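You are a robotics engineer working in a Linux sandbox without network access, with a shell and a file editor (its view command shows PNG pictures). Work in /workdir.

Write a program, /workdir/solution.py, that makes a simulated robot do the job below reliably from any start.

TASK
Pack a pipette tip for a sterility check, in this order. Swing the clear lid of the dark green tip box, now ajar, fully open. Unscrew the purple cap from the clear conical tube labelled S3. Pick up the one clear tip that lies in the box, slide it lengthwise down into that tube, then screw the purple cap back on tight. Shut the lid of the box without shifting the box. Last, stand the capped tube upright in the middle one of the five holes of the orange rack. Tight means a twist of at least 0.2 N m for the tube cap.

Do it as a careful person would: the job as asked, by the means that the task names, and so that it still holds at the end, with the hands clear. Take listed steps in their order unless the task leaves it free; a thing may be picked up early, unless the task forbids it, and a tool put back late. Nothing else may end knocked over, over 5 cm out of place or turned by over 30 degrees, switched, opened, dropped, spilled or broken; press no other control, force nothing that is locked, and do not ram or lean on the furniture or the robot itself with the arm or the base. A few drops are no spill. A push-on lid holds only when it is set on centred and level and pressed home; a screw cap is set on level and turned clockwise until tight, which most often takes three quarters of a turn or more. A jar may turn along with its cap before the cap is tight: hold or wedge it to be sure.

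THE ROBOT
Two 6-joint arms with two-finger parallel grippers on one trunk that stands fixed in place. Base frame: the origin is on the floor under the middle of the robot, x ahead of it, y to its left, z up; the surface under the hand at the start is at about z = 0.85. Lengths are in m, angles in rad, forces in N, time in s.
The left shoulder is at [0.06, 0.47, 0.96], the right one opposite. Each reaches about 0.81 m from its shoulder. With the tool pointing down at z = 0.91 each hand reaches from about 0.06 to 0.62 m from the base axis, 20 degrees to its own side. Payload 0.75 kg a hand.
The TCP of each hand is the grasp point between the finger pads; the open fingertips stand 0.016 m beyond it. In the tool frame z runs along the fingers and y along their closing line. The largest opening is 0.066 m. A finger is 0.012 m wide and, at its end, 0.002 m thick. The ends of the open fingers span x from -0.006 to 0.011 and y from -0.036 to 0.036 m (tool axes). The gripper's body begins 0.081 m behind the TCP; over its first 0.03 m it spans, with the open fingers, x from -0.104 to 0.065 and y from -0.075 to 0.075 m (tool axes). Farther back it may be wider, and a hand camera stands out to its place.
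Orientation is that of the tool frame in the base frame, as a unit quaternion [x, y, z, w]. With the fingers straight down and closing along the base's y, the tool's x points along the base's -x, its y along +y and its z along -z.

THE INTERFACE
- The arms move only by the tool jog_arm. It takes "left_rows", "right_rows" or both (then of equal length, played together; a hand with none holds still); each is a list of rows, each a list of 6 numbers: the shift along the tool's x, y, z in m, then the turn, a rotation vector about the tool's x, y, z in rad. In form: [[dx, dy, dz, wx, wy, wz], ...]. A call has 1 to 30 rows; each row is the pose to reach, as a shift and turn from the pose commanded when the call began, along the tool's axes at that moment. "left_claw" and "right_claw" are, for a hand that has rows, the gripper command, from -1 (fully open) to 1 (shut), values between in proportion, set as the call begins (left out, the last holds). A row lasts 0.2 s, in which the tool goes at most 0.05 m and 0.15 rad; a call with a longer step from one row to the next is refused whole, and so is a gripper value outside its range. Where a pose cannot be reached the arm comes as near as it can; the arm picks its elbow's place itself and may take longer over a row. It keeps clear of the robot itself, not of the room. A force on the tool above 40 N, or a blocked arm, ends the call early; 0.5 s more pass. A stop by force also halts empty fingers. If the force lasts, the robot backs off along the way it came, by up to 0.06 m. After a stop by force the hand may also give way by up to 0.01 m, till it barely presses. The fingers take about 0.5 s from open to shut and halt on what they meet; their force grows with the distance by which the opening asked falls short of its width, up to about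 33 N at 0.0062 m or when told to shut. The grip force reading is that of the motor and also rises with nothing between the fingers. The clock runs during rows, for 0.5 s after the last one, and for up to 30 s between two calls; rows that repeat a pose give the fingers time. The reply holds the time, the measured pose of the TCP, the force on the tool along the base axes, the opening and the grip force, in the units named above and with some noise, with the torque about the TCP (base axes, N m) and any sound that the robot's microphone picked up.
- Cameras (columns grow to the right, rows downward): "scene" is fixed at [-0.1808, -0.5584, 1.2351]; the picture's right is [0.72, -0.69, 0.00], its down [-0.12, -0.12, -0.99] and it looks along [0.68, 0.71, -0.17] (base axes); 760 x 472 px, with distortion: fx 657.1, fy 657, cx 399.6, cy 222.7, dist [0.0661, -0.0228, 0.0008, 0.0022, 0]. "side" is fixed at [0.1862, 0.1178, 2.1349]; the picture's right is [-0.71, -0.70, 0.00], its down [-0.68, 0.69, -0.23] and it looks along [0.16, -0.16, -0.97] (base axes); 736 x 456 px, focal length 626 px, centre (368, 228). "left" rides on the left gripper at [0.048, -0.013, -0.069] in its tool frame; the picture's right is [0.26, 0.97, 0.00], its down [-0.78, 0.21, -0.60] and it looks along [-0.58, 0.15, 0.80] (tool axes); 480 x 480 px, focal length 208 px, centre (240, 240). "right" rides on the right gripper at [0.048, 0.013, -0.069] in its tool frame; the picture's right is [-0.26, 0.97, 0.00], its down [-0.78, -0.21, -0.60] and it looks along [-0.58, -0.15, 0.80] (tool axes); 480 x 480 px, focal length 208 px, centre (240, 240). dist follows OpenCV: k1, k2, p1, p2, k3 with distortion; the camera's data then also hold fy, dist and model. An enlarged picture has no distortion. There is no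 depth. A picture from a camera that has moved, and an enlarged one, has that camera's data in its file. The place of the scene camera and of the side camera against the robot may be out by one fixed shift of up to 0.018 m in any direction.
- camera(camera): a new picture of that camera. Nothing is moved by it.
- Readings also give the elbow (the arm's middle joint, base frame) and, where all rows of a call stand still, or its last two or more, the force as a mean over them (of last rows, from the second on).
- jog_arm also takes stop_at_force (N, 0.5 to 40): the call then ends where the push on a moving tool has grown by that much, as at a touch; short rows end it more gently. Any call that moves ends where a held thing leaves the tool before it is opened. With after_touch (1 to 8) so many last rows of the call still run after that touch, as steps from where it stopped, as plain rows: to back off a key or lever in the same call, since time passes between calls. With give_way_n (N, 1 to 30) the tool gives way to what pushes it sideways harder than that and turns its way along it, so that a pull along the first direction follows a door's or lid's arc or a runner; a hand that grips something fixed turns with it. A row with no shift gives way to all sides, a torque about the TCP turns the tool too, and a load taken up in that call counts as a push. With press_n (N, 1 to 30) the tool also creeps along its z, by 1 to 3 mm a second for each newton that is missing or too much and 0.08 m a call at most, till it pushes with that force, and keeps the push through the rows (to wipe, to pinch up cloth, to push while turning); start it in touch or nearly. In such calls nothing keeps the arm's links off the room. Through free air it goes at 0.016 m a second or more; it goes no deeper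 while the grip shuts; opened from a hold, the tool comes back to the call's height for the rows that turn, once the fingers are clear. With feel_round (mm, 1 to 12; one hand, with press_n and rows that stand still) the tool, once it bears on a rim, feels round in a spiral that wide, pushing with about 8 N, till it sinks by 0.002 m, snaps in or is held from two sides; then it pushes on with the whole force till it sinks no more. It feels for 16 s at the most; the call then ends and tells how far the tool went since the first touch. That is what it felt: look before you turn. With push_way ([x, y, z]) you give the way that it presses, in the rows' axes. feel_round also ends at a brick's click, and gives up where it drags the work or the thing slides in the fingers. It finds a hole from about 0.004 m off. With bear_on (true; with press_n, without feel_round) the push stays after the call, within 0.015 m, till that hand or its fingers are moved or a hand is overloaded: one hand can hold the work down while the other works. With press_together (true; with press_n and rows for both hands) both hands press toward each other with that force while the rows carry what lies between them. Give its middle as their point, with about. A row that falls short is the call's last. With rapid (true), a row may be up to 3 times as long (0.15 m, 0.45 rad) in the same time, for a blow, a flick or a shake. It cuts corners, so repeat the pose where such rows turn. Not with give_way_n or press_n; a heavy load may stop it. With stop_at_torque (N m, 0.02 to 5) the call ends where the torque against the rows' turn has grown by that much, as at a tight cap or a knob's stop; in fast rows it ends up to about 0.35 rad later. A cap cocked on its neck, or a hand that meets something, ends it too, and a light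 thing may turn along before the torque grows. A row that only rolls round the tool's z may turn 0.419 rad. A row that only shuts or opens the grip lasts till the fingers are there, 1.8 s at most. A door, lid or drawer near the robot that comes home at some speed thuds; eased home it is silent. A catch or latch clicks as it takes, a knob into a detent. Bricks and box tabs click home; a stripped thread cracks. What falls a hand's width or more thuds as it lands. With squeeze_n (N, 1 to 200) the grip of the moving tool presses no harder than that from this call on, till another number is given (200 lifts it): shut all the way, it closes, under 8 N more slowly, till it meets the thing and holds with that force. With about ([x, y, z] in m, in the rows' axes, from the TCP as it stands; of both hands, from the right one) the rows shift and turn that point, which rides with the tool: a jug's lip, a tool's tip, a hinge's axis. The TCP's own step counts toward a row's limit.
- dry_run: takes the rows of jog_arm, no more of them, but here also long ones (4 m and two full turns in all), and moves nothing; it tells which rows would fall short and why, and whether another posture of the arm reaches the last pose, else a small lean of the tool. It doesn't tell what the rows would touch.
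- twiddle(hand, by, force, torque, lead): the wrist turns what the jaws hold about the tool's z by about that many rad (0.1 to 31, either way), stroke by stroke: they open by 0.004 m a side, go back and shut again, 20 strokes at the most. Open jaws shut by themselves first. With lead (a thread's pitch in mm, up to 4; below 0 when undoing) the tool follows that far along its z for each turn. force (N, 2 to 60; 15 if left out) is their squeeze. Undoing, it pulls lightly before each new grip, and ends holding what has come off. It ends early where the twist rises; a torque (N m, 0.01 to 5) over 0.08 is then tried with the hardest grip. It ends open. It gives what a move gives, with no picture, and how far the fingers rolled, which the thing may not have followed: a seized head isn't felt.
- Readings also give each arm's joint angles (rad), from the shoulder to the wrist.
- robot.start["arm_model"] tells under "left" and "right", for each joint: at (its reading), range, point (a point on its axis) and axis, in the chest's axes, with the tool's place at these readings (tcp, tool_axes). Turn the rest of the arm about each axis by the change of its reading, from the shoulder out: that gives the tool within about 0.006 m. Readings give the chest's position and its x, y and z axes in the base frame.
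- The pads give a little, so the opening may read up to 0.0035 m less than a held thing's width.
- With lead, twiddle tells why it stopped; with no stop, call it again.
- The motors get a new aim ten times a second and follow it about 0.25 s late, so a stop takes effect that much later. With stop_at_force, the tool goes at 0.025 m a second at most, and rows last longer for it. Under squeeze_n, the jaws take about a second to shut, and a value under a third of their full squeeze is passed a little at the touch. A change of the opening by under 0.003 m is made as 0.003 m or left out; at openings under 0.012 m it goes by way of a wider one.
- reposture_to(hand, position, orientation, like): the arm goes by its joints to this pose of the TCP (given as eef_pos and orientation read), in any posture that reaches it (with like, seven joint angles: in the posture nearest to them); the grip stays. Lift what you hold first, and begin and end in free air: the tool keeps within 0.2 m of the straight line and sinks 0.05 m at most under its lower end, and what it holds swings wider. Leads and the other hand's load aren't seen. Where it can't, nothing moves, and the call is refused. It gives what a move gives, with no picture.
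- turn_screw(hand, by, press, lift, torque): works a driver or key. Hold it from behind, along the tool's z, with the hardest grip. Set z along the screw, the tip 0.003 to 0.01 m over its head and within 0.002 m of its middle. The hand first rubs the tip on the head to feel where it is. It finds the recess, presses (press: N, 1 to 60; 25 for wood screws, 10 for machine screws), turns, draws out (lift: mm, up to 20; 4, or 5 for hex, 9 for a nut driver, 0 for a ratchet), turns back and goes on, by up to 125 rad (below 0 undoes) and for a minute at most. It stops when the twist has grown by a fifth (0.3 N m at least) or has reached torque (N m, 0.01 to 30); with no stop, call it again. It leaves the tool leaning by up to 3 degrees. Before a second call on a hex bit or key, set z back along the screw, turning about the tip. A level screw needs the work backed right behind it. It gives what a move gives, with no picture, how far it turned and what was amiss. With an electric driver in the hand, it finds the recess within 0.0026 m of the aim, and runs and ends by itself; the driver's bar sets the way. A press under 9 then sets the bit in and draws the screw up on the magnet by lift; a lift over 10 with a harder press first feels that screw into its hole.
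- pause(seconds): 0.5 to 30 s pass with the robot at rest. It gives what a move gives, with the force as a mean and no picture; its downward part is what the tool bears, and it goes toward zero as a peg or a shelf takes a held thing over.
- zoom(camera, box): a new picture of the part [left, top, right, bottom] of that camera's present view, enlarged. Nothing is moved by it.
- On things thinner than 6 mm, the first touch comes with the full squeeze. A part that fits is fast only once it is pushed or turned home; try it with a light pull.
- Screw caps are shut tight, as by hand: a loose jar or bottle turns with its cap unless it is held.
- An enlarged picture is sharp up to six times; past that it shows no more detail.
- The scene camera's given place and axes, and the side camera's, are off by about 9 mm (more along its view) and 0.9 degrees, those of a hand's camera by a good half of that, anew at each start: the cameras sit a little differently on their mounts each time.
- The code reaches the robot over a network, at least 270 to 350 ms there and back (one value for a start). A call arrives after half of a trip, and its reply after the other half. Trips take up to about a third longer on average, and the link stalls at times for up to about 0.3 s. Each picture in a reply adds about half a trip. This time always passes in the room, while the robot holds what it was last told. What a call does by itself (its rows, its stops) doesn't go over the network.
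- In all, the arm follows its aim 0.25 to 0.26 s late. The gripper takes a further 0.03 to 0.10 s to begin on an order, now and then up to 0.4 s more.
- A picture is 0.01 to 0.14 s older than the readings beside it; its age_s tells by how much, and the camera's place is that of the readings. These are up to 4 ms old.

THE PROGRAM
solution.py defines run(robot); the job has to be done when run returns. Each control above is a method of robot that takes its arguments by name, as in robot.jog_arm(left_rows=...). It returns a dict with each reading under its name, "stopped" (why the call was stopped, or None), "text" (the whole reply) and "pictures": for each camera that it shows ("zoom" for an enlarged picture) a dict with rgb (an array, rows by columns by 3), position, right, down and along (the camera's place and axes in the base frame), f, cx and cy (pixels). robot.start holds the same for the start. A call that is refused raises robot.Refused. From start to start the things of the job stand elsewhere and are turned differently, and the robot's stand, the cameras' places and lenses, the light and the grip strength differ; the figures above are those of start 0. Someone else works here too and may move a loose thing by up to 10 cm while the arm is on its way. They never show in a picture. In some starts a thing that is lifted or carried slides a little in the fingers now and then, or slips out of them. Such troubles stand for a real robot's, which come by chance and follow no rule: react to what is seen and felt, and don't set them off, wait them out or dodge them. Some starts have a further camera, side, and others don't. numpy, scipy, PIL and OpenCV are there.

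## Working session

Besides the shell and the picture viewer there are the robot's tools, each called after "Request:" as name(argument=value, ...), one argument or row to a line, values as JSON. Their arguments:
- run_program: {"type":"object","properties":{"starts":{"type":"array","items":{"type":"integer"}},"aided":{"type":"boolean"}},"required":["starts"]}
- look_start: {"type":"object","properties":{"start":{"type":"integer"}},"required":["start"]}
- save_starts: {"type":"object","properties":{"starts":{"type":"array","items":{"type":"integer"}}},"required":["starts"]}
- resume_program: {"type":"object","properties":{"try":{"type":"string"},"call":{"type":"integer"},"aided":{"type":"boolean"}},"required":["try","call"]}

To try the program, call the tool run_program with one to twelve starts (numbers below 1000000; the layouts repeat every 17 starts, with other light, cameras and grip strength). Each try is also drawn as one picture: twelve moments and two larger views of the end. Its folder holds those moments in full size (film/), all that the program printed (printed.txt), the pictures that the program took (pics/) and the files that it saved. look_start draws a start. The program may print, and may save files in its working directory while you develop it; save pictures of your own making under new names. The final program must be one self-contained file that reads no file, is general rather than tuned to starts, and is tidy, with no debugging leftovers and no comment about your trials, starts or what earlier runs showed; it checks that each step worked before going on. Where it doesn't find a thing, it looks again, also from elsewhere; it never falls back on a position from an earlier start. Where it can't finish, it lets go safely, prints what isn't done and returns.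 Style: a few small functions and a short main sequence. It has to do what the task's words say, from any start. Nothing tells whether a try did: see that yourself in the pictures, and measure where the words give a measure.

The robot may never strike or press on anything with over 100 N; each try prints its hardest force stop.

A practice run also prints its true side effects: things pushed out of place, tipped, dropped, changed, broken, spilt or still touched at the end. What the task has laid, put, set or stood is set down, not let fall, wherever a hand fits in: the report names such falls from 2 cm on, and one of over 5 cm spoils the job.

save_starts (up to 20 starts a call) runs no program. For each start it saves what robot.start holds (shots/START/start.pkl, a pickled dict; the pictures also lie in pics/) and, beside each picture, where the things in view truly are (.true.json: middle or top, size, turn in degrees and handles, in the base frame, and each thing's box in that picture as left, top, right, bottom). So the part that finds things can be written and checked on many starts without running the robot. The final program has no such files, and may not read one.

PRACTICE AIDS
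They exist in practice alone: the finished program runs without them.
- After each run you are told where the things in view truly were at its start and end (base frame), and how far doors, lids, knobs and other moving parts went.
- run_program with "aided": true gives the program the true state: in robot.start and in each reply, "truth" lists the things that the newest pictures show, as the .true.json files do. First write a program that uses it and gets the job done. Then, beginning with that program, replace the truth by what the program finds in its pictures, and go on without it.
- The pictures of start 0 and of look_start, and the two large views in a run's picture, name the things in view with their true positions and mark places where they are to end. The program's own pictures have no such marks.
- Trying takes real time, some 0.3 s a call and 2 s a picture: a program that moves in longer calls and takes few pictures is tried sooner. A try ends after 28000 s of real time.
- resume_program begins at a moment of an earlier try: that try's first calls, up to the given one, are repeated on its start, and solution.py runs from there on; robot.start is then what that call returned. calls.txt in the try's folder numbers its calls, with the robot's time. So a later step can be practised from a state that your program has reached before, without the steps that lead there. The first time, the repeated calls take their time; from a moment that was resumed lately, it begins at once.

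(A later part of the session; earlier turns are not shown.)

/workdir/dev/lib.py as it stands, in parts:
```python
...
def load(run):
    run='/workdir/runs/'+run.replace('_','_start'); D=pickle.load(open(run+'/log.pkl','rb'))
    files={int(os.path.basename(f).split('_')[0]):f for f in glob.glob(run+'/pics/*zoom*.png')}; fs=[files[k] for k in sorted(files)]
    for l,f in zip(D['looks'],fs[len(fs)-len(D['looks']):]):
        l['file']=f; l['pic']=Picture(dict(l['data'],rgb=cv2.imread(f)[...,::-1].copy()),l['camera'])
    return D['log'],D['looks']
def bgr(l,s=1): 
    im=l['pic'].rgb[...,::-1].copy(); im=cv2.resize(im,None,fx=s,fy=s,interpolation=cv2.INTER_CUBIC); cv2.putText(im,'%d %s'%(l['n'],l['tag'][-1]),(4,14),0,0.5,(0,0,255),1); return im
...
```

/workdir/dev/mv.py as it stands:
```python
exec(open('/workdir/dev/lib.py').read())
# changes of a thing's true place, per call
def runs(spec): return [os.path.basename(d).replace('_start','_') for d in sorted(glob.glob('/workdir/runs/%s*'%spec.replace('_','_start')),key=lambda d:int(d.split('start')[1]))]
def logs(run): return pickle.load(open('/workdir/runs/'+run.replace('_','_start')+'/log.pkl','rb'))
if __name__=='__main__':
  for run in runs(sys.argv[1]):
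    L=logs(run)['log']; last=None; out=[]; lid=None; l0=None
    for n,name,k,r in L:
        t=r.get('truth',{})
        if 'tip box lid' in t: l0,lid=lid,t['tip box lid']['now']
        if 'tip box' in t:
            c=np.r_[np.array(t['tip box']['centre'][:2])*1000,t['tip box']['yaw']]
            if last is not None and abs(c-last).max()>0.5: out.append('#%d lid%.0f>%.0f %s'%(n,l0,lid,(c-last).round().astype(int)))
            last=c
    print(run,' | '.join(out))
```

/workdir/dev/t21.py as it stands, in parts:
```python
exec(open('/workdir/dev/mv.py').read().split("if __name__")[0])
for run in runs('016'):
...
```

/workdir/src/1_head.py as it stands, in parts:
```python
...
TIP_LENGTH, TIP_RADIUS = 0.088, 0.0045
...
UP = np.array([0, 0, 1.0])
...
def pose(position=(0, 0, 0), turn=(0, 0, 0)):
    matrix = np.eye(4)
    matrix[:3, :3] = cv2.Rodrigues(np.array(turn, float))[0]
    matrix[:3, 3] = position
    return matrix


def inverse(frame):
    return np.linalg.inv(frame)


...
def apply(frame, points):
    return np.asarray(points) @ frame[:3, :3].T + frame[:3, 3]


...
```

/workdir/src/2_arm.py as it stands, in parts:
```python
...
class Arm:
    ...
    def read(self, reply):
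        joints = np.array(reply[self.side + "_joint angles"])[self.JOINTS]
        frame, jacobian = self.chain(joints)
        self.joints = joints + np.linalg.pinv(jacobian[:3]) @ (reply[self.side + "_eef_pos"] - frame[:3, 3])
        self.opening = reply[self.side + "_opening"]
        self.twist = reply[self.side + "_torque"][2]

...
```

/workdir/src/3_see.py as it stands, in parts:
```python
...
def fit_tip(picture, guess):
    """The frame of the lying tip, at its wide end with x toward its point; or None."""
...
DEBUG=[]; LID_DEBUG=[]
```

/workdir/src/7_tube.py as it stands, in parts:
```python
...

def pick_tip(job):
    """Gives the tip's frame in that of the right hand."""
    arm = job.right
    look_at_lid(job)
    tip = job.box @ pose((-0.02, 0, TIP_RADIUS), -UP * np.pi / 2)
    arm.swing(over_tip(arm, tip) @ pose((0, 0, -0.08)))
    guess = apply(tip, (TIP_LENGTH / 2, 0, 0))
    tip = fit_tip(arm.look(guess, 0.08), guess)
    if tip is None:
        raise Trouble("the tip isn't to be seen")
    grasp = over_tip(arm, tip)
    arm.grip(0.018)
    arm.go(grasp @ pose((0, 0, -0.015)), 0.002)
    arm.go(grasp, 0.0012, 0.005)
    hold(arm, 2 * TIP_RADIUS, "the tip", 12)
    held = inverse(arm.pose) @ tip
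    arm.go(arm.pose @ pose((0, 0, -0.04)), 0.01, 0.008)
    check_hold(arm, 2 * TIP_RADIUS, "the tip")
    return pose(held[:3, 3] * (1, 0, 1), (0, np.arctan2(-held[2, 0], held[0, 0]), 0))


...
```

```bash
cd /workdir; cat > dev/t22.py <<'E'
exec(open('/workdir/dev/mv.py').read().split("if __name__")[0])
ims=[]
for run in runs('017'):
    L,looks=load(run)
    for l in [l for l in looks if l['tag'][-1]=='pick_tip'][:2]:
        box=l['job']['box']; guess=apply(box@pose((-0.02,0,TIP_RADIUS),-UP*np.pi/2),(TIP_LENGTH/2,0,0)); DEBUG.clear(); t=fit_tip(l['pic'],guess); print(run,np.round(DEBUG,2),None if t is None else (inverse(box)@t)[:3,3])
        im=bgr(l); cv2.putText(im,run+' %.2f'%DEBUG[0],(4,34),0,0.6,(0,0,255),2); ims.append(cv2.resize(im,(400,400)))
while len(ims)%4: ims.append(ims[0]*0)
cv2.imwrite('v/a.png',np.vstack([np.hstack(ims[i:i+4]) for i in range(0,len(ims),4)]))
E
python3 dev/t22.py
```

```text
017_106 [0.63] None
017_106 [0.68] [-0.0222  0.      0.0045]
017_112 [0.89] [-0.0227  0.001   0.0045]
017_118 [0.88] [-0.0223  0.001   0.0045]
017_122 [0.8] [-0.0221  0.0015  0.0045]
017_201 [0.93] [-0.0221  0.0016  0.0045]
017_222 [0.86] [-0.0224  0.0005  0.0045]
017_243 [0.89] [-0.0224  0.001   0.0045]
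017_264 [0.86] [-0.0231  0.0005  0.0045]
017_285 [0.07] None
017_285 [0.09] None
017_327 [0.87] [-0.023   0.0005  0.0045]
017_348 [0.87] [-0.0223  0.0015  0.0045]
```

View /workdir/v/a.png

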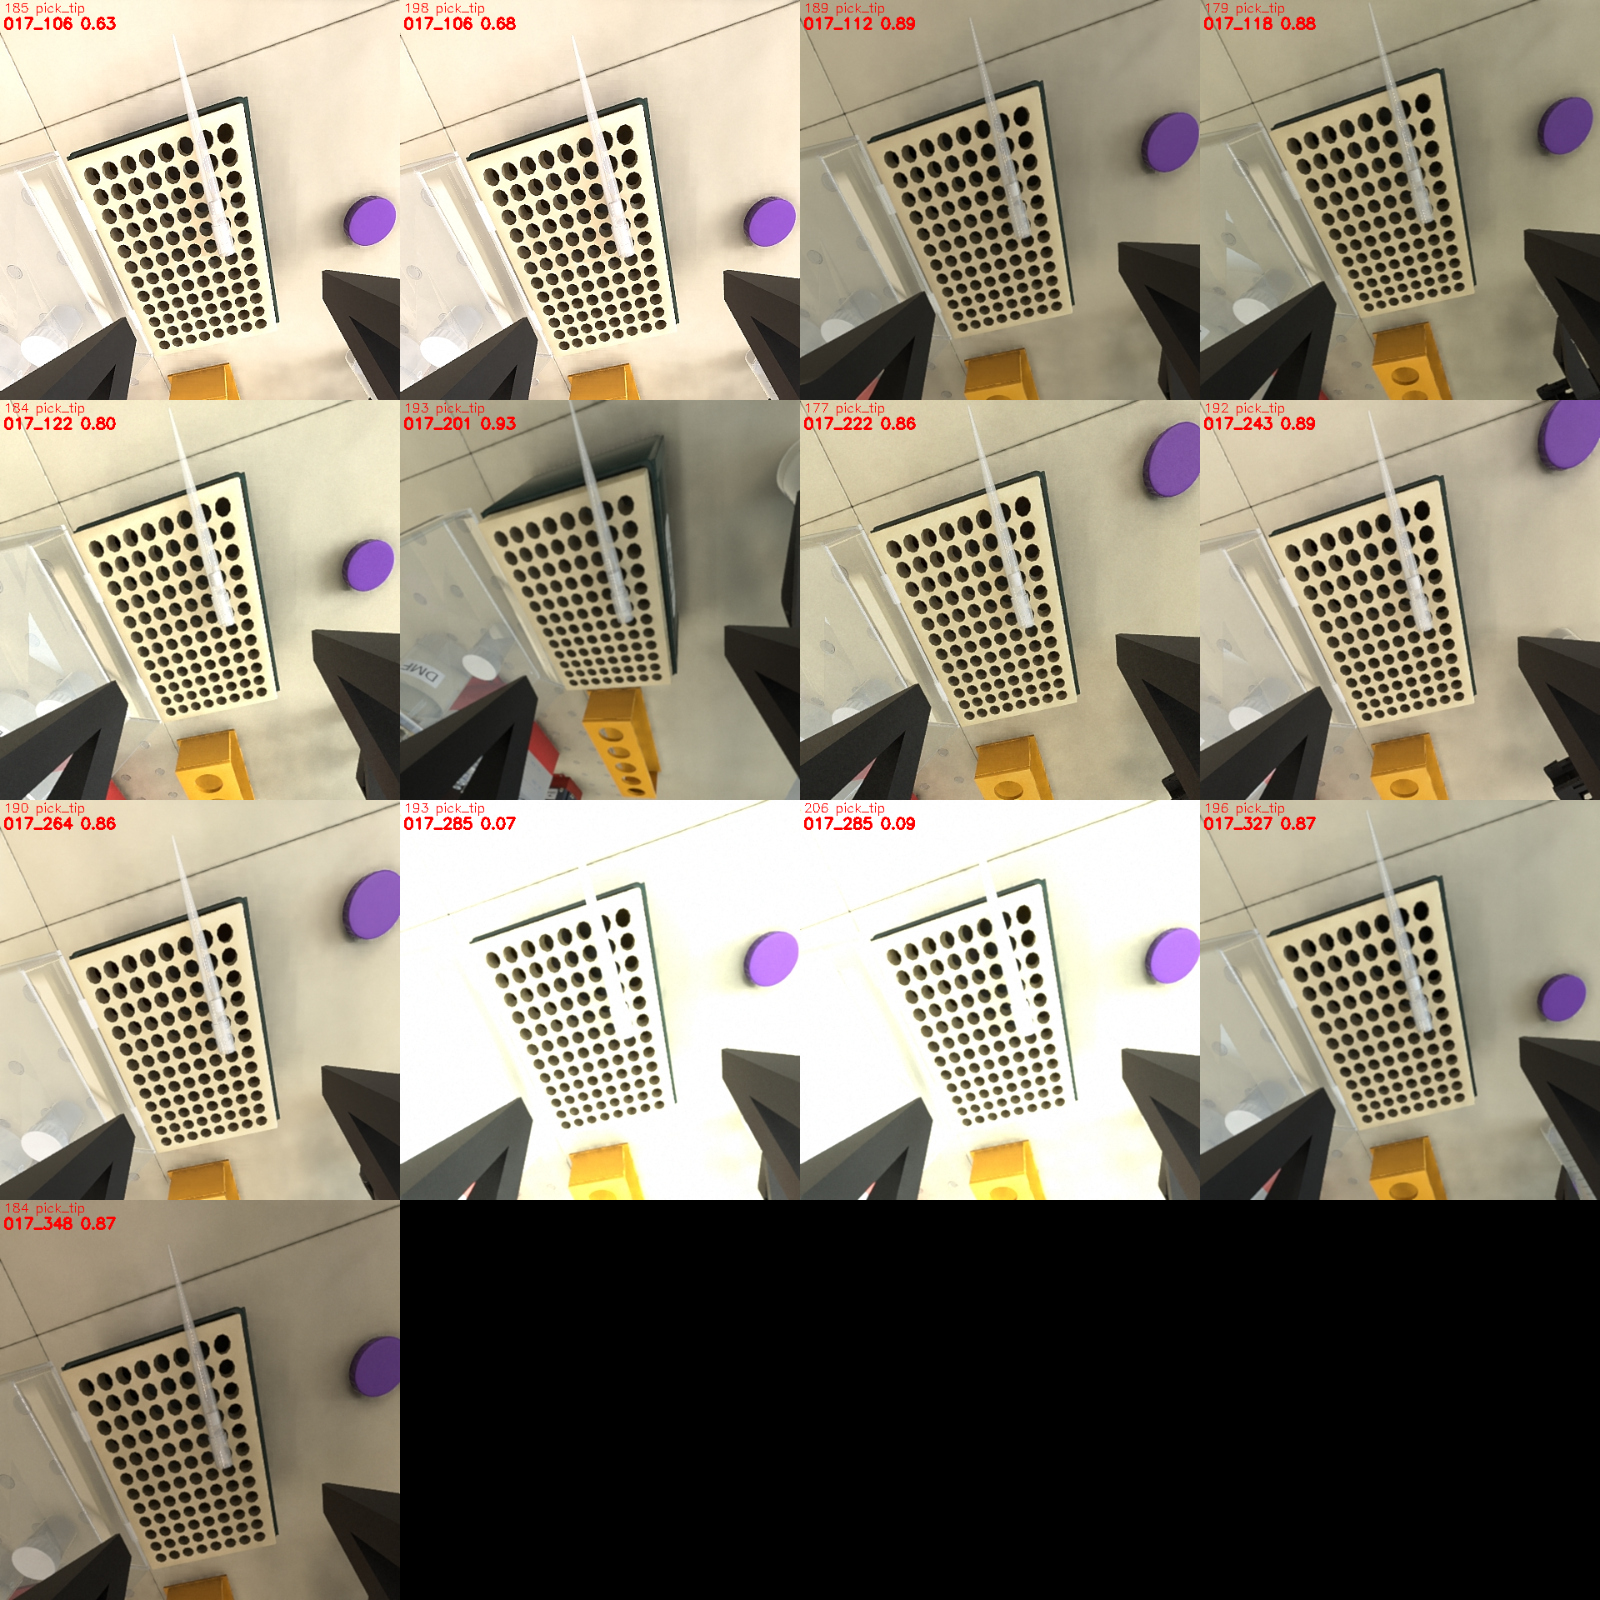

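```bash
cd /workdir; cat b.sh; wc -l src/*.py; cat src/1_head.py src/2_arm.py
```

```text
#!/bin/bash
cd /workdir; if [ -z "$1" ]; then cat src/[0-9]*.py > solution.py; else cat src/[0-9]*.py dev/wrap.py dev/$1.py > solution.py; fi; python3 -m py_compile solution.py && echo built
   83 src/1_head.py
  187 src/2_arm.py
  280 src/3_see.py
   42 src/4_cal.py
  120 src/5_find.py
   82 src/6_lid.py
  344 src/7_tube.py
   33 src/8_main.py
 1171 total
"""Pack a pipette tip into the sample tube and stand the capped tube in the rack.

The arms read their own pose some degrees off, so each is first calibrated against the grid of holes
in the tip box. After that, every thing is measured by the camera of the hand that is to touch it.
"""
from math import radians

import cv2
import numpy as np
from scipy import ndimage, optimize
from scipy.spatial import cKDTree
from scipy.spatial.transform import Rotation

# Sizes of the things, in m. The box's frame lies in the middle of its tray, with x toward the hinge.
TRAY_HEIGHT = 0.090
HOLE_PITCH, HOLE_RADIUS = 0.0095, 0.0037
HOLES = np.array([[(i - 3.5) * HOLE_PITCH, (j - 5.5) * HOLE_PITCH, 0] for i in range(8) for j in range(12)])
HINGE = np.array([0.050, 0, -0.013])
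LID_DEPTH, LID_HALF_WIDTH, LID_HEIGHT, LID_OPEN = 0.098, 0.0645, 0.032, radians(115)
CAP_RADIUS, CAP_HEIGHT, CAP_LEVEL = 0.0175, 0.012, 0.110
TUBE_RADIUS = 0.014
RACK_HEIGHT, RACK_FLOOR, RACK_HOLE_RADIUS = 0.055, 0.004, 0.0157
RACK_HOLES = np.array([[0, 0.042 * k, 0] for k in range(-2, 3)])
IN_RACK = RACK_FLOOR + CAP_LEVEL - RACK_HEIGHT  # how far the cap of the racked tube is over the rack
TIP_LENGTH, TIP_RADIUS = 0.088, 0.0045
FINGER_END, OPEN = 0.016, 0.066
THREAD = 0.004  # how much higher the cap sits when it is loose
STROKE = radians(160)  # how far the hand turns the cap with one grip
TIGHT = 0.25  # N m
HEADROOM = 1.04  # a hand above this height clears the things of the job
UP = np.array([0, 0, 1.0])


class Trouble(Exception):
    """A step can't be finished."""


# ---------------------------------------------------------------- geometry

def pose(position=(0, 0, 0), turn=(0, 0, 0)):
    matrix = np.eye(4)
    matrix[:3, :3] = cv2.Rodrigues(np.array(turn, float))[0]
    matrix[:3, 3] = position
    return matrix


def inverse(frame):
    return np.linalg.inv(frame)


def turn_of(frame):
    return Rotation.from_matrix(frame[:3, :3]).as_rotvec()


def apply(frame, points):
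    return np.asarray(points) @ frame[:3, :3].T + frame[:3, 3]


def moved(frame, shift):
    return pose(shift) @ frame


def bearing(vector):
    return np.arctan2(vector[1], vector[0])


def hand_pose(position, heading, pitch=0.0, roll=0.0):
    """A tool pose whose fingers lean by pitch from straight down toward the heading."""
    return pose(position, UP * heading) @ pose(turn=(0, np.pi - pitch, 0)) @ pose(turn=UP * roll)


def between(start, end, step=0.015, angle=0.08):
    """Poses along the straight way from start to end."""
    shift, turn = end[:3, 3] - start[:3, 3], turn_of(inverse(start) @ end)
    count = int(max(np.linalg.norm(shift) / step, np.linalg.norm(turn) / angle)) + 1
    return [moved(start, shift * part) @ pose(turn=turn * part) for part in np.arange(1, count + 1) / count]


def circle(count):
    angles = np.arange(count) * 2 * np.pi / count
    return np.c_[np.cos(angles), np.sin(angles), np.zeros(count)]


# ---------------------------------------------------------------- the arms

class Arm:
    """One arm. It takes and gives true poses, and makes up for its misreadings and its friction."""

    JOINTS = [0, 1, 3, 4, 5, 6]
    ERROR_SIZES = np.r_[np.radians([2, 0.6, 0.6, 4, 3, 3]), [0.006] * 6, np.radians([0.4] * 3)]
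    OUTLINE = [(0, -0.036, FINGER_END), (0, 0.036, FINGER_END), (0.066, 0, -0.078), (-0.125, 0, -0.1), (0.04, 0, -0.2),
               (0.022, -0.075, -0.08), (0.022, 0.075, -0.08)]

    def __init__(self, robot, side):
        self.robot, self.side, self.other = robot, side, None
        model = robot.start["arm_model"][side]
        chest = np.array(robot.start["chest position"])
        self.zero, self.limits, self.points, axes = (
            np.array(model[key])[self.JOINTS] for key in ("at", "range", "point", "axis"))
        self.points += chest
        self.axes = axes / np.linalg.norm(axes, axis=1)[:, None]
        self.shoulder = self.points[1]
        self.zero_pose = pose(chest + model["tcp"], Rotation.from_matrix(np.transpose(model["tool_axes"])).as_rotvec())
        self.errors = np.zeros(15)  # of the six joints, the base's place, the camera's place and its turn
        self.trim = np.zeros(6)  # what the aims have had to be corrected by
        self.source = None  # the pose in which the fingers took what they hold
        self.read(robot.start)
        self.aim = self.joints.copy()
        self.mount = inverse(self.chain(self.joints)[0]) @ camera_pose(robot.start["pictures"][side])

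    def chain(self, joints):
        """The tool's pose and Jacobian at these joint angles."""
        frame, points, axes = np.eye(4), [], []
        for point, axis, angle in zip(self.points, self.axes, joints - self.zero):
            points.append(apply(frame, point))
            axes.append(frame[:3, :3] @ axis)
            link = pose(turn=axis * angle)
            link[:3, 3] = point - link[:3, :3] @ point
            frame = frame @ link
        frame = frame @ self.zero_pose
        return frame, np.c_[np.cross(axes, frame[:3, 3] - points), axes].T

    def true_pose(self, joints, errors):
        return moved(self.chain(joints + errors[:6])[0], errors[6:9])

    def true_camera(self, joints, given, errors):
        in_tool = inverse(self.chain(joints)[0]) @ given
        return self.true_pose(joints, errors) @ in_tool @ pose(errors[9:12], errors[12:])

    @property
    def pose(self):
        return self.true_pose(self.joints, self.errors)

    def solve(self, goal, joints):
        """The joint readings near these that bring the tool to the goal, or None."""
        for _ in range(25):
            frame, jacobian = self.chain(joints + self.errors[:6])
            miss = np.r_[goal[:3, 3] - self.errors[6:9] - frame[:3, 3], turn_of(goal[:3, :3] @ frame[:3, :3].T)]
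            if np.linalg.norm(miss) < 1e-4:
                return joints
            step = jacobian.T @ np.linalg.solve(jacobian @ jacobian.T + 1e-5 * np.eye(6), miss)
            joints = np.clip(joints + step / max(1, abs(step).max() / 0.5), *self.limits.T)
        return None

    def reaches(self, goal):
        """Whether the wrist stays so near that the elbow is well bent; a straight arm misreads forces."""
        return 0.2 < np.linalg.norm(apply(goal, (0, 0, -0.2)) - self.errors[6:9] - self.shoulder) < 0.57

    def posture(self, goal):
        """The joint readings for the goal with the forearm least twisted, or None."""
        waist = self.axes[0, 2] * bearing(apply(goal, (0, 0, -0.2)) - self.shoulder)
        found = [self.solve(goal, np.array([waist, 0, 1.3, 0, bend, 0])) for bend in (1.2, -0.8)]
        return min((joints for joints in found if joints is not None), key=lambda joints: abs(joints[3]), default=None)

    def read(self, reply):
        joints = np.array(reply[self.side + "_joint angles"])[self.JOINTS]
        frame, jacobian = self.chain(joints)
        self.joints = joints + np.linalg.pinv(jacobian[:3]) @ (reply[self.side + "_eef_pos"] - frame[:3, 3])
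        self.opening = reply[self.side + "_opening"]
        self.twist = reply[self.side + "_torque"][2]

    def call(self, control, **arguments):
        reply = getattr(self.robot, control)(**arguments)
        self.read(reply)
        self.other.read(reply)
        return reply

    def lead(self, joints, way=0):
        """The aims that hold the joints here against gravity, or move them this way against friction."""
        load = np.sin(joints[1])
        sag = np.array([0, -0.84 - 0.75 * load, -0.37, 0, -0.15, 0])
        friction = np.array([0.12, 0.95 + 0.55 * load, 0.43, 0.2, 0.2, 0.15])
        return joints + self.trim + np.radians(sag + way * friction)

    def jog(self, aims, opening=None, **options):
        """Plays these joint aims as the rows of one call."""
        start = inverse(self.chain(self.aim)[0])
        steps = [start @ self.chain(aim)[0] for aim in aims]
        options[self.side + "_rows"] = [[*step[:3, 3], *turn_of(step)] for step in steps]
        if opening is not None:
            options[self.side + "_claw"] = float(np.clip(1 - 2 * opening / OPEN, -1, 1))
        reply = self.call("jog_arm", **options)
        self.aim = self.joints if reply["stopped"] else aims[-1]
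        return reply

    def follow(self, poses):
        """Leads the tool through these poses and lets the joints relax there."""
        if np.linalg.norm((self.chain(self.aim)[0] - self.chain(self.joints)[0])[:3, 3]) > 0.025:
            self.jog(np.linspace(self.aim, self.lead(self.joints), 10))
        joints, way, aims = self.joints, np.zeros(6), []
        for goal in poses:
            before, joints = joints, self.solve(goal, joints)
            if joints is None:
                raise Trouble(f"the {self.side} arm can't reach that far")
            way = np.clip(way + (joints - before) / radians(0.1), -1, 1)
            aims.append(self.lead(joints, way))
        aims += [aims[-1]] * 2 + [self.lead(joints)]
        for first in range(0, len(aims), 30):
            reply = self.jog(aims[first:first + 30])
            if reply["stopped"]:
                raise Trouble(f"the {self.side} arm was stopped: {reply['stopped']}")
        self.trim = np.clip(self.trim + 0.6 * (joints - self.joints), -radians(0.7), radians(0.7))

    def go(self, goal, within=0.003, step=0.015):
        """Moves the tool straight to the goal and makes good what it falls short."""
        for attempt in range(5):
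            self.follow(between(self.pose, goal, step))
            gap = inverse(goal) @ self.pose
            miss = max(np.linalg.norm(gap[:3, 3]), 0.1 * np.linalg.norm(turn_of(gap)))
            if miss < within:
                break
            if attempt and miss > 0.01:
                raise Trouble(f"something is in the way of the {self.side} hand")

    def bear_down(self, depth):
        """Leaves the aim this far under the tool, so that it rests on what it holds."""
        self.jog([self.lead(self.solve(moved(self.pose, -UP * depth), self.joints))])

    def swing(self, goal, load=(0, 0, 0)):
        """Goes to the goal by the joints, keeping the hand and this point of its load above the things."""
        def lowest(joints):
            return apply(self.true_pose(joints, self.errors), self.OUTLINE + [load])[:, 2].min()

        def raised(joints, height):
            return joints if lowest(joints) > height else raised(joints - (0, 0.02, 0, 0, 0, 0), height)

        end = self.posture(goal)
        if end is None:
            raise Trouble(f"the {self.side} arm can't reach that far")
        for height in HEADROOM + np.arange(0, 0.15, 0.02):
            way = [self.joints, raised(self.joints, height), raised(end, height), end]
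            if min(map(lowest, np.linspace(way[1], way[2], 15))) > HEADROOM:
                break
        self.trim = np.zeros(6)
        for before, joints in zip(way, way[1:]):
            if joints is not before:
                self.reposture(joints)
        self.jog([self.lead(end)])

    def reposture(self, joints, tries=4):
        """Goes straight to these joint angles; in two legs where that is refused or stopped."""
        aim = self.lead(joints, np.clip((joints - self.joints) / 0.01, -1, 1))
        frame = self.chain(aim)[0]
        try:
            reply = self.call("reposture_to", hand=self.side, position=frame[:3, 3].tolist(), like=np.insert(aim, 2, 0).tolist(),
                              orientation=Rotation.from_matrix(frame[:3, :3]).as_quat().tolist())
            self.aim, hitch = (self.joints if reply["stopped"] else aim), reply["stopped"]
        except self.robot.Refused as refusal:
            hitch = str(refusal)
        if hitch and not tries:
            raise Trouble(f"the {self.side} arm can't get there: {hitch}")
        if hitch:
            self.reposture((self.joints + joints) / 2, tries - 1)
            self.reposture(joints, tries - 1)

    def grip(self, opening, force=200):
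        self.jog([self.aim] * 6, opening, squeeze_n=force)

    def look(self, target=None, radius=None):
        """A picture by the hand's camera: all of its view, or enlarged round the target."""
        box = [0, 0, 480, 480]
        if target is not None:
            seen = apply(inverse(self.pose @ self.mount @ pose(self.errors[9:12], self.errors[12:])), target)
            half = int(np.clip(208 * radius * np.linalg.norm(seen) / seen[2] ** 2, 40, 240))
            middle = np.clip(240 + 208 * seen[:2] / seen[2], half, 480 - half).astype(int)
            box = np.r_[middle - half, middle + half].tolist()
        data = self.robot.zoom(camera=self.side, box=box)["pictures"]["zoom"]
        return Picture(data, self.true_camera(self.joints, camera_pose(data), self.errors))
```

```bash
cd /workdir; cat src/3_see.py
```

```text
# ---------------------------------------------------------------- pictures

def camera_pose(data):
    return pose(data["position"], Rotation.from_matrix(np.c_[data["right"], data["down"], data["along"]]).as_rotvec())


class Picture:
    """A picture without distortion, and the true pose of its camera."""

    def __init__(self, data, camera):
        self.data, self.camera, self.rgb = data, camera, np.asarray(data["rgb"])
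        self.focal, self.centre = data["f"], np.array([data["cx"], data["cy"]])
        self.grey = self.rgb[..., :2].astype(np.float32).mean(2)
        self.smooth = cv2.GaussianBlur(self.rgb.astype(np.float32), (0, 0), 1)

    def within(self, frame):
        """The same picture, taking and giving points in this frame."""
        return Picture(self.data, inverse(frame) @ self.camera)

    def project(self, points):
        seen = (points - self.camera[:3, 3]) @ self.camera[:3, :3]
        return seen[..., :2] / np.maximum(seen[..., 2:], 1e-3) * self.focal + self.centre

    def shows(self, points):
        pixels = self.project(points)
        return ((pixels > 2) & (pixels < np.array(self.grey.shape[::-1]) - 2)).all(-1)

    def on_level(self, pixels, height):
        flat = (pixels - self.centre) / self.focal
        rays = flat @ self.camera[:3, :2].T + self.camera[:3, 2]
        return self.camera[:3, 3] + rays * (height - self.camera[2, 3]) / rays[..., 2:]

    def sample(self, image, points):
        pixels = (self.project(points) - 0.5).astype(np.float32)
        return cv2.remap(image, pixels[..., 0], pixels[..., 1], cv2.INTER_LINEAR, borderMode=cv2.BORDER_REPLICATE)

    def edges(self, image, points, normals, reach):
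        """The pixels near these points where the image rises most along the normals, and by how much."""
        offsets = np.linspace(-reach, reach, 25)
        rise = ndimage.gaussian_filter1d(
            self.sample(image, points[:, None] + normals[:, None] * offsets[:, None]), 1.2, order=1, mode="nearest")
        peak = np.clip(rise.argmax(1), 1, 23)
        low, top, high = (rise[np.arange(len(points)), peak + side] for side in (-1, 0, 1))
        offset = offsets[peak] + np.clip((low - high) / (2 * (low - 2 * top + high) - 1e-9), -1, 1) * reach / 12
        found = points + normals * offset[:, None]
        return self.project(found), top * ((top >= low) & (top >= high) & self.shows(found))

    def patches(self, colour):
        """The outlines of the patches of this colour, largest first."""
        mask = cv2.morphologyEx(colour(self.smooth).astype(np.uint8), cv2.MORPH_OPEN, np.ones((3, 3)))
        outlines = cv2.findContours(mask, cv2.RETR_EXTERNAL, cv2.CHAIN_APPROX_NONE)[0]
        return [line[:, 0] + 0.5 for line in sorted(outlines, key=cv2.contourArea, reverse=True) if len(line) > 25]


def green(rgb):
    return cv2.inRange(cv2.cvtColor(rgb / 255, cv2.COLOR_RGB2HSV), (95, 0.15, 0.06), (190, 1, 0.55))


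def orange(rgb):
    return cv2.inRange(cv2.cvtColor(rgb / 255, cv2.COLOR_RGB2HSV), (22, 0.5, 0.25), (58, 1, 1))


def purple(rgb):
    """Red and blue both outweigh green; their product does so in warm and in cold light alike."""
    red, blue = np.moveaxis(np.log((rgb[..., ::2] + 12) / (rgb[..., 1:2] + 12)), -1, 0)
    return (red + blue > 0.27) & (red > 0) & (blue > 0.02) & (red - blue < 0.35)


def plane(centre, half, step):
    """A level square of points round the centre."""
    along = np.arange(-half, half, step)
    return np.stack(np.broadcast_arrays(centre[0] + along[:, None], centre[1] + along, centre[2]), -1)


def dark_spots(picture, guess):
    """Where the level of the guess shows round dark spots of the size of the tray's holes."""
    points = plane(guess, 0.13, 0.0005)
    image = np.log(picture.sample(picture.grey, points) + 20)
    xx, yy, xy = (ndimage.gaussian_filter(image, 4.4, order=order) * 4.4 ** 2 for order in ((2, 0), (0, 2), (1, 1)))
    spot = ((xx + yy) / 2 - np.hypot((xx - yy) / 2, xy)) * ndimage.binary_erosion(picture.shows(points), iterations=7)
    return points[(spot == ndimage.maximum_filter(spot, 11)) & (spot > 0.012)]


def grow_lattice(spots, seed, step):
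    """The cells of a square lattice, grown from the seed, that have a spot, and their spots."""
    cells = np.mgrid[-12:13, -12:13].reshape(2, -1).T.astype(float)
    warp = np.array([[step[0], -step[1], seed[0]], [step[1], step[0], seed[1]], [0, 0, 1]])
    for reach in (1, 2, 3, 5, 8, 12, 12):
        near = cells[abs(cells).max(1) <= reach]
        distance, index = spots.query(cv2.perspectiveTransform(near[None], warp)[0])
        hit = distance < (0.0025 if reach == 1 else 0.0015)
        warp = cv2.findHomography(near[hit], spots.data[index[hit]])[0] if hit.sum() >= 7 else None
        if warp is None:
            return cells[:0], index[:0]
    return near[hit], index[hit]


def match_holes(picture, guess):
    """Holes of the tray, in the box's frame, and their pixels; or None."""
    points = dark_spots(picture, guess)
    if len(points) < 45:
        return None
    spots = cKDTree(points[:, :2])
    distance, neighbours = spots.query(spots.data, 9)
    steps = spots.data[neighbours[:, 1:]] - spots.data[:, None]
    disorder = abs(distance[:, 1:5] - HOLE_PITCH).max(1) + np.linalg.norm(steps.sum(1), axis=1)
    cells, index = max((grow_lattice(spots, spots.data[k], max(steps[k, :4], key=lambda step: step[0]))
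                        for k in np.argsort(disorder)[:5]), key=lambda found: len(found[0]))
    middles = np.mgrid[-3.5:4, -5.5:6].reshape(2, -1).T
    inside = (abs(cells - middles[:, None]) < (4, 6)).all(2)
    second, best = np.argsort(inside.sum(1))[-2:]
    if inside[best].sum() < max(45, inside[second].sum() + 3):
        return None
    holes = np.pad((cells[inside[best]] - middles[best]) * HOLE_PITCH, ((0, 0), (0, 1)))
    return holes, picture.project(points[index[inside[best]]])


def fit_rims(picture, frame, holes, radius, reaches, freedom):
    """The frame of a plate with these dark holes, the share of their rims that shows, and its scatter in mm."""
    count = int(radius / 0.0003)
    centres, normals = np.repeat(holes, count, 0), np.tile(circle(count), (len(holes), 1))
    for reach in reaches:
        pixels, strength = picture.within(frame).edges(picture.grey, centres + normals * radius, normals, reach)
        clear = strength > 0.3 * np.percentile(strength, 75)
        if clear.mean() < 0.3:
            return frame, 0, np.inf

        def misfit(v):
            rims = picture.within(frame @ pose(v[:3], v[3:6] * freedom)).on_level(pixels[clear], 0)
            return (np.linalg.norm(rims - centres[clear], axis=1) - radius - v[6]) * 1000

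        fit = optimize.least_squares(misfit, np.zeros(7), loss="cauchy", f_scale=0.12, x_scale=[1, 1, 1, 10, 10, 10, 1])
        frame = frame @ pose(fit.x[:3], fit.x[3:6] * freedom)
    return frame, clear.mean(), np.median(abs(fit.fun))


def fit_tray(picture, guess):
    """The box's frame, or None."""
    match = match_holes(picture, guess)
    if match is None:
        return None
    holes, pixels = match
    box = pose(guess)
    shift = optimize.least_squares(
        lambda v: (picture.project(apply(box @ pose(v[:3], v[3:]), holes)) - pixels).ravel(), np.zeros(6), loss="soft_l1").x
    box, share, scatter = fit_rims(picture, box @ pose(shift[:3], shift[3:]), HOLES, HOLE_RADIUS, (0.0014, 0.0009), 1)
    return box if share > 0.4 and scatter < 0.18 else None


def on_lid(angle, out, up, aside=0.0):
    """A point of the lid in the box's frame: out from the hinge and up from the lid's rim."""
    cos, sin = np.cos(angle), np.sin(angle)
    return HINGE + np.stack(np.broadcast_arrays(up * sin - out * cos, aside, out * sin + up * cos), -1)


def lid_angle(picture):
    """The angle at which the edges of the lid best lie on edges in a picture that is given in the box's frame."""
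    image = cv2.GaussianBlur(np.log(picture.rgb[..., 2].astype(np.float32) + 30), (0, 0), 0.9)
    slope = [cv2.Sobel(image, cv2.CV_32F, *order) for order in ((1, 0), (0, 1))]
    half, part = LID_HALF_WIDTH, np.linspace(0.05, 0.95, 40)[:, None]
    lines = [((LID_DEPTH, up, -half), (LID_DEPTH, up, half)) for up in (0, LID_HEIGHT)]
    lines += [((0.02, up, side), (LID_DEPTH, up, side)) for up in (0, LID_HEIGHT) for side in (-half, half)]
    lines += [((LID_DEPTH, 0, side), (LID_DEPTH, LID_HEIGHT, side)) for side in (-half, half)]
    angles = np.radians(np.arange(-10, 126, 0.5))
    score = np.zeros(len(angles))
    for start, end in np.array(lines):
        points = on_lid(angles[:, None], *(start + part * (end - start)).T)
        along = np.diff(picture.project(points[:, [0, -1]]), axis=1)
        along /= np.linalg.norm(along, axis=2, keepdims=True)
        right, down = (picture.sample(component, points) for component in slope)
        edge = abs(right * along[..., 1] - down * along[..., 0]) - 2 * abs(right * along[..., 0] + down * along[..., 1])
        score += ndimage.maximum_filter1d((np.clip(edge, 0, 0.1) * picture.shows(points)).mean(1), 3)
    LID_DEBUG.append(score)
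    return angles[ndimage.gaussian_filter1d(score, 1.5).argmax()]


def best_placing(image, points, stencil, turns):
    """How well the stencil, a function of level points, can match this image of the points, and in which frame."""
    step = points[1, 0, 0] - points[0, 0, 0]
    square = plane((0, 0, 0), (int(0.1 / step) + 0.5) * step, step) + (step / 2, step / 2, 0)
    found = []
    for turn in turns:
        weights = stencil(square[..., :2] @ pose(turn=UP * turn)[:2, :2]).astype(np.float32)
        match = cv2.filter2D(image.astype(np.float32), -1, weights / weights[weights > 0].sum(), borderType=cv2.BORDER_CONSTANT)
        _, score, _, (column, row) = cv2.minMaxLoc(match)
        found.append((score, pose(points[row, column], UP * turn)))
    return max(found, key=lambda placing: placing[0])


def fit_rack(picture, height):
    """The frame of the middle hole in the rack's top, which is at about this height; or None."""
    def stencil(points):
        gap = (np.linalg.norm(points[..., None, :] - RACK_HOLES[:, :2], axis=-1).min(-1) - RACK_HOLE_RADIUS) / 0.0015
        return gap * np.exp(-gap ** 2 / 2)

    for outline in picture.patches(orange)[:2]:
        points = plane(picture.on_level(outline.mean(0), height), 0.16, 0.0015)
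        level = np.log(picture.sample(picture.grey, points) + 20)
        contrast = np.clip(level - cv2.GaussianBlur(level, (0, 0), 3), -0.03, 0.03) * picture.shows(points)
        score, rack = best_placing(contrast, points, stencil, np.radians(np.arange(-90, 90, 2.5)))
        rack, share, scatter = fit_rims(picture, rack, RACK_HOLES, RACK_HOLE_RADIUS, (0.004, 0.002, 0.0012), UP)
        DEBUG.append((score,share,scatter))
        if share > 0.48 and scatter < 0.27 and abs(rack[2, 3] - height) < 0.015:
            return rack
    return None


def fit_arc(picture, image, guess, radius):
    """The middle of the level disc, brighter than its ground, whose near edge shows best, and how well."""
    def stencil(points):
        distance = np.linalg.norm(points, axis=-1)
        gap = (radius - distance) / 0.0008
        return gap * np.exp(-gap ** 2 / 2) * (points[..., 0] > 0.1 * distance)

    points = plane(guess, 0.035, 0.0004)
    level = picture.sample(image.astype(np.float32), points)
    contrast = np.clip(level - cv2.GaussianBlur(level, (0, 0), 3), -0.04, 0.04) / 0.04
    score, disc = best_placing(contrast, points, stencil, [bearing(picture.camera[:3, 3] - guess)])
    return disc[:3, 3], score


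def fit_foot(picture, guess):
    """The middle of the tube's whitish foot over the orange rack, at the height of the guess; or None."""
    foot, score = fit_arc(picture, picture.rgb[..., 2] / (picture.rgb[..., 0] + 10.0), guess, TUBE_RADIUS)
    return foot if score > 0.8 else None


def fit_cap_on_rim(picture, mouth):
    """From below: the level shift that would bring the cap, which bears on the rim, over the mouth; or None."""
    mask = purple(picture.smooth)
    mouth, mouth_score = fit_arc(picture, ~mask, mouth, TUBE_RADIUS)
    cap, cap_score = fit_arc(picture, mask, mouth + UP * CAP_HEIGHT, CAP_RADIUS)
    DEBUG.append((mouth_score, cap_score))
    return (mouth - cap) * (1, 1, 0) if min(mouth_score, cap_score) > 0.5 else None


def fit_tip(picture, guess):
    """The frame of the lying tip, at its wide end with x toward its point; or None."""
    def stencil(points):
        radius = np.interp(points[..., 0], (0.02 - TIP_LENGTH / 2, TIP_LENGTH / 2), (TIP_RADIUS, 0.0008))
        gap = np.maximum(abs(points[..., 1]) - radius, abs(points[..., 0]) - TIP_LENGTH / 2)
        inside, around = np.clip(0.5 - gap / 0.001, 0, 1), (gap > 0.0005) & (gap < 0.0035)
        return inside / inside.sum() - around / around.sum()

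    whiteness = np.log(np.maximum(picture.rgb[..., 2] - 0.55 * picture.rgb[..., 0], 0).astype(np.float32) + 25)
    tip, turns = pose(guess), np.arange(0, 360, 3)
    for half, step in ((0.11, 0.001), (0.06, 0.0005)):
        points = plane(tip[:3, 3], half, step)
        level = picture.sample(cv2.GaussianBlur(whiteness, (0, 0), 0.8), points)
        disc = cv2.getStructuringElement(cv2.MORPH_ELLIPSE, (int(0.007 / step) * 2 + 1,) * 2)
        ground = cv2.morphologyEx(cv2.morphologyEx(level, cv2.MORPH_CLOSE, disc), cv2.MORPH_OPEN, disc)
        score, tip = best_placing(np.clip((level - ground) / 0.1, 0, 1) * picture.shows(points), points, stencil, np.radians(turns))
        turns = np.degrees(bearing(tip[:, 0])) + np.arange(-3, 3.5)
    DEBUG.append(score)
    return tip @ pose((-TIP_LENGTH / 2, 0, 0)) if score > 0.65 else None


def fit_cap(picture, bench):
    """The middle of the level purple cap on the tube or on the bench, from its outline and its size; or None."""
    rim = np.vstack([circle(48) * CAP_RADIUS + UP * side * CAP_HEIGHT / 2 for side in (-1, 1)])
    directions = circle(36)[:, :2].T
    for outline in picture.patches(purple)[:2]:
        extent = (outline @ directions).max(0) + 0.5
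        pixel = 2 * CAP_RADIUS / (extent[:18] + extent[18:]).max()
        guess = apply(picture.camera, np.r_[outline.mean(0) - picture.centre, picture.focal] * pixel)
        away = picture.camera[:3, 3] - guess
        outermost = rim[(picture.project(rim + guess) @ directions).argmax(0)]
        shown = (away[2] > 0) | (outermost[:, :2] @ away[:2] > -0.4 * CAP_RADIUS * np.linalg.norm(away[:2]))

        def misfit(cap):
            return ((picture.project(rim + cap) @ directions).max(0) - extent)[shown] * pixel * 1000

        fit = optimize.least_squares(misfit, guess, loss="cauchy", f_scale=0.3, x_scale=0.001)
        DEBUG.append(np.percentile(abs(fit.fun), 75))
        if np.percentile(abs(fit.fun), 75) < 1 and min(abs(fit.x[2] - bench - np.array([CAP_HEIGHT / 2, CAP_LEVEL]))) < 0.02:
            return fit.x
    return None

DEBUG=[]; LID_DEBUG=[]
```

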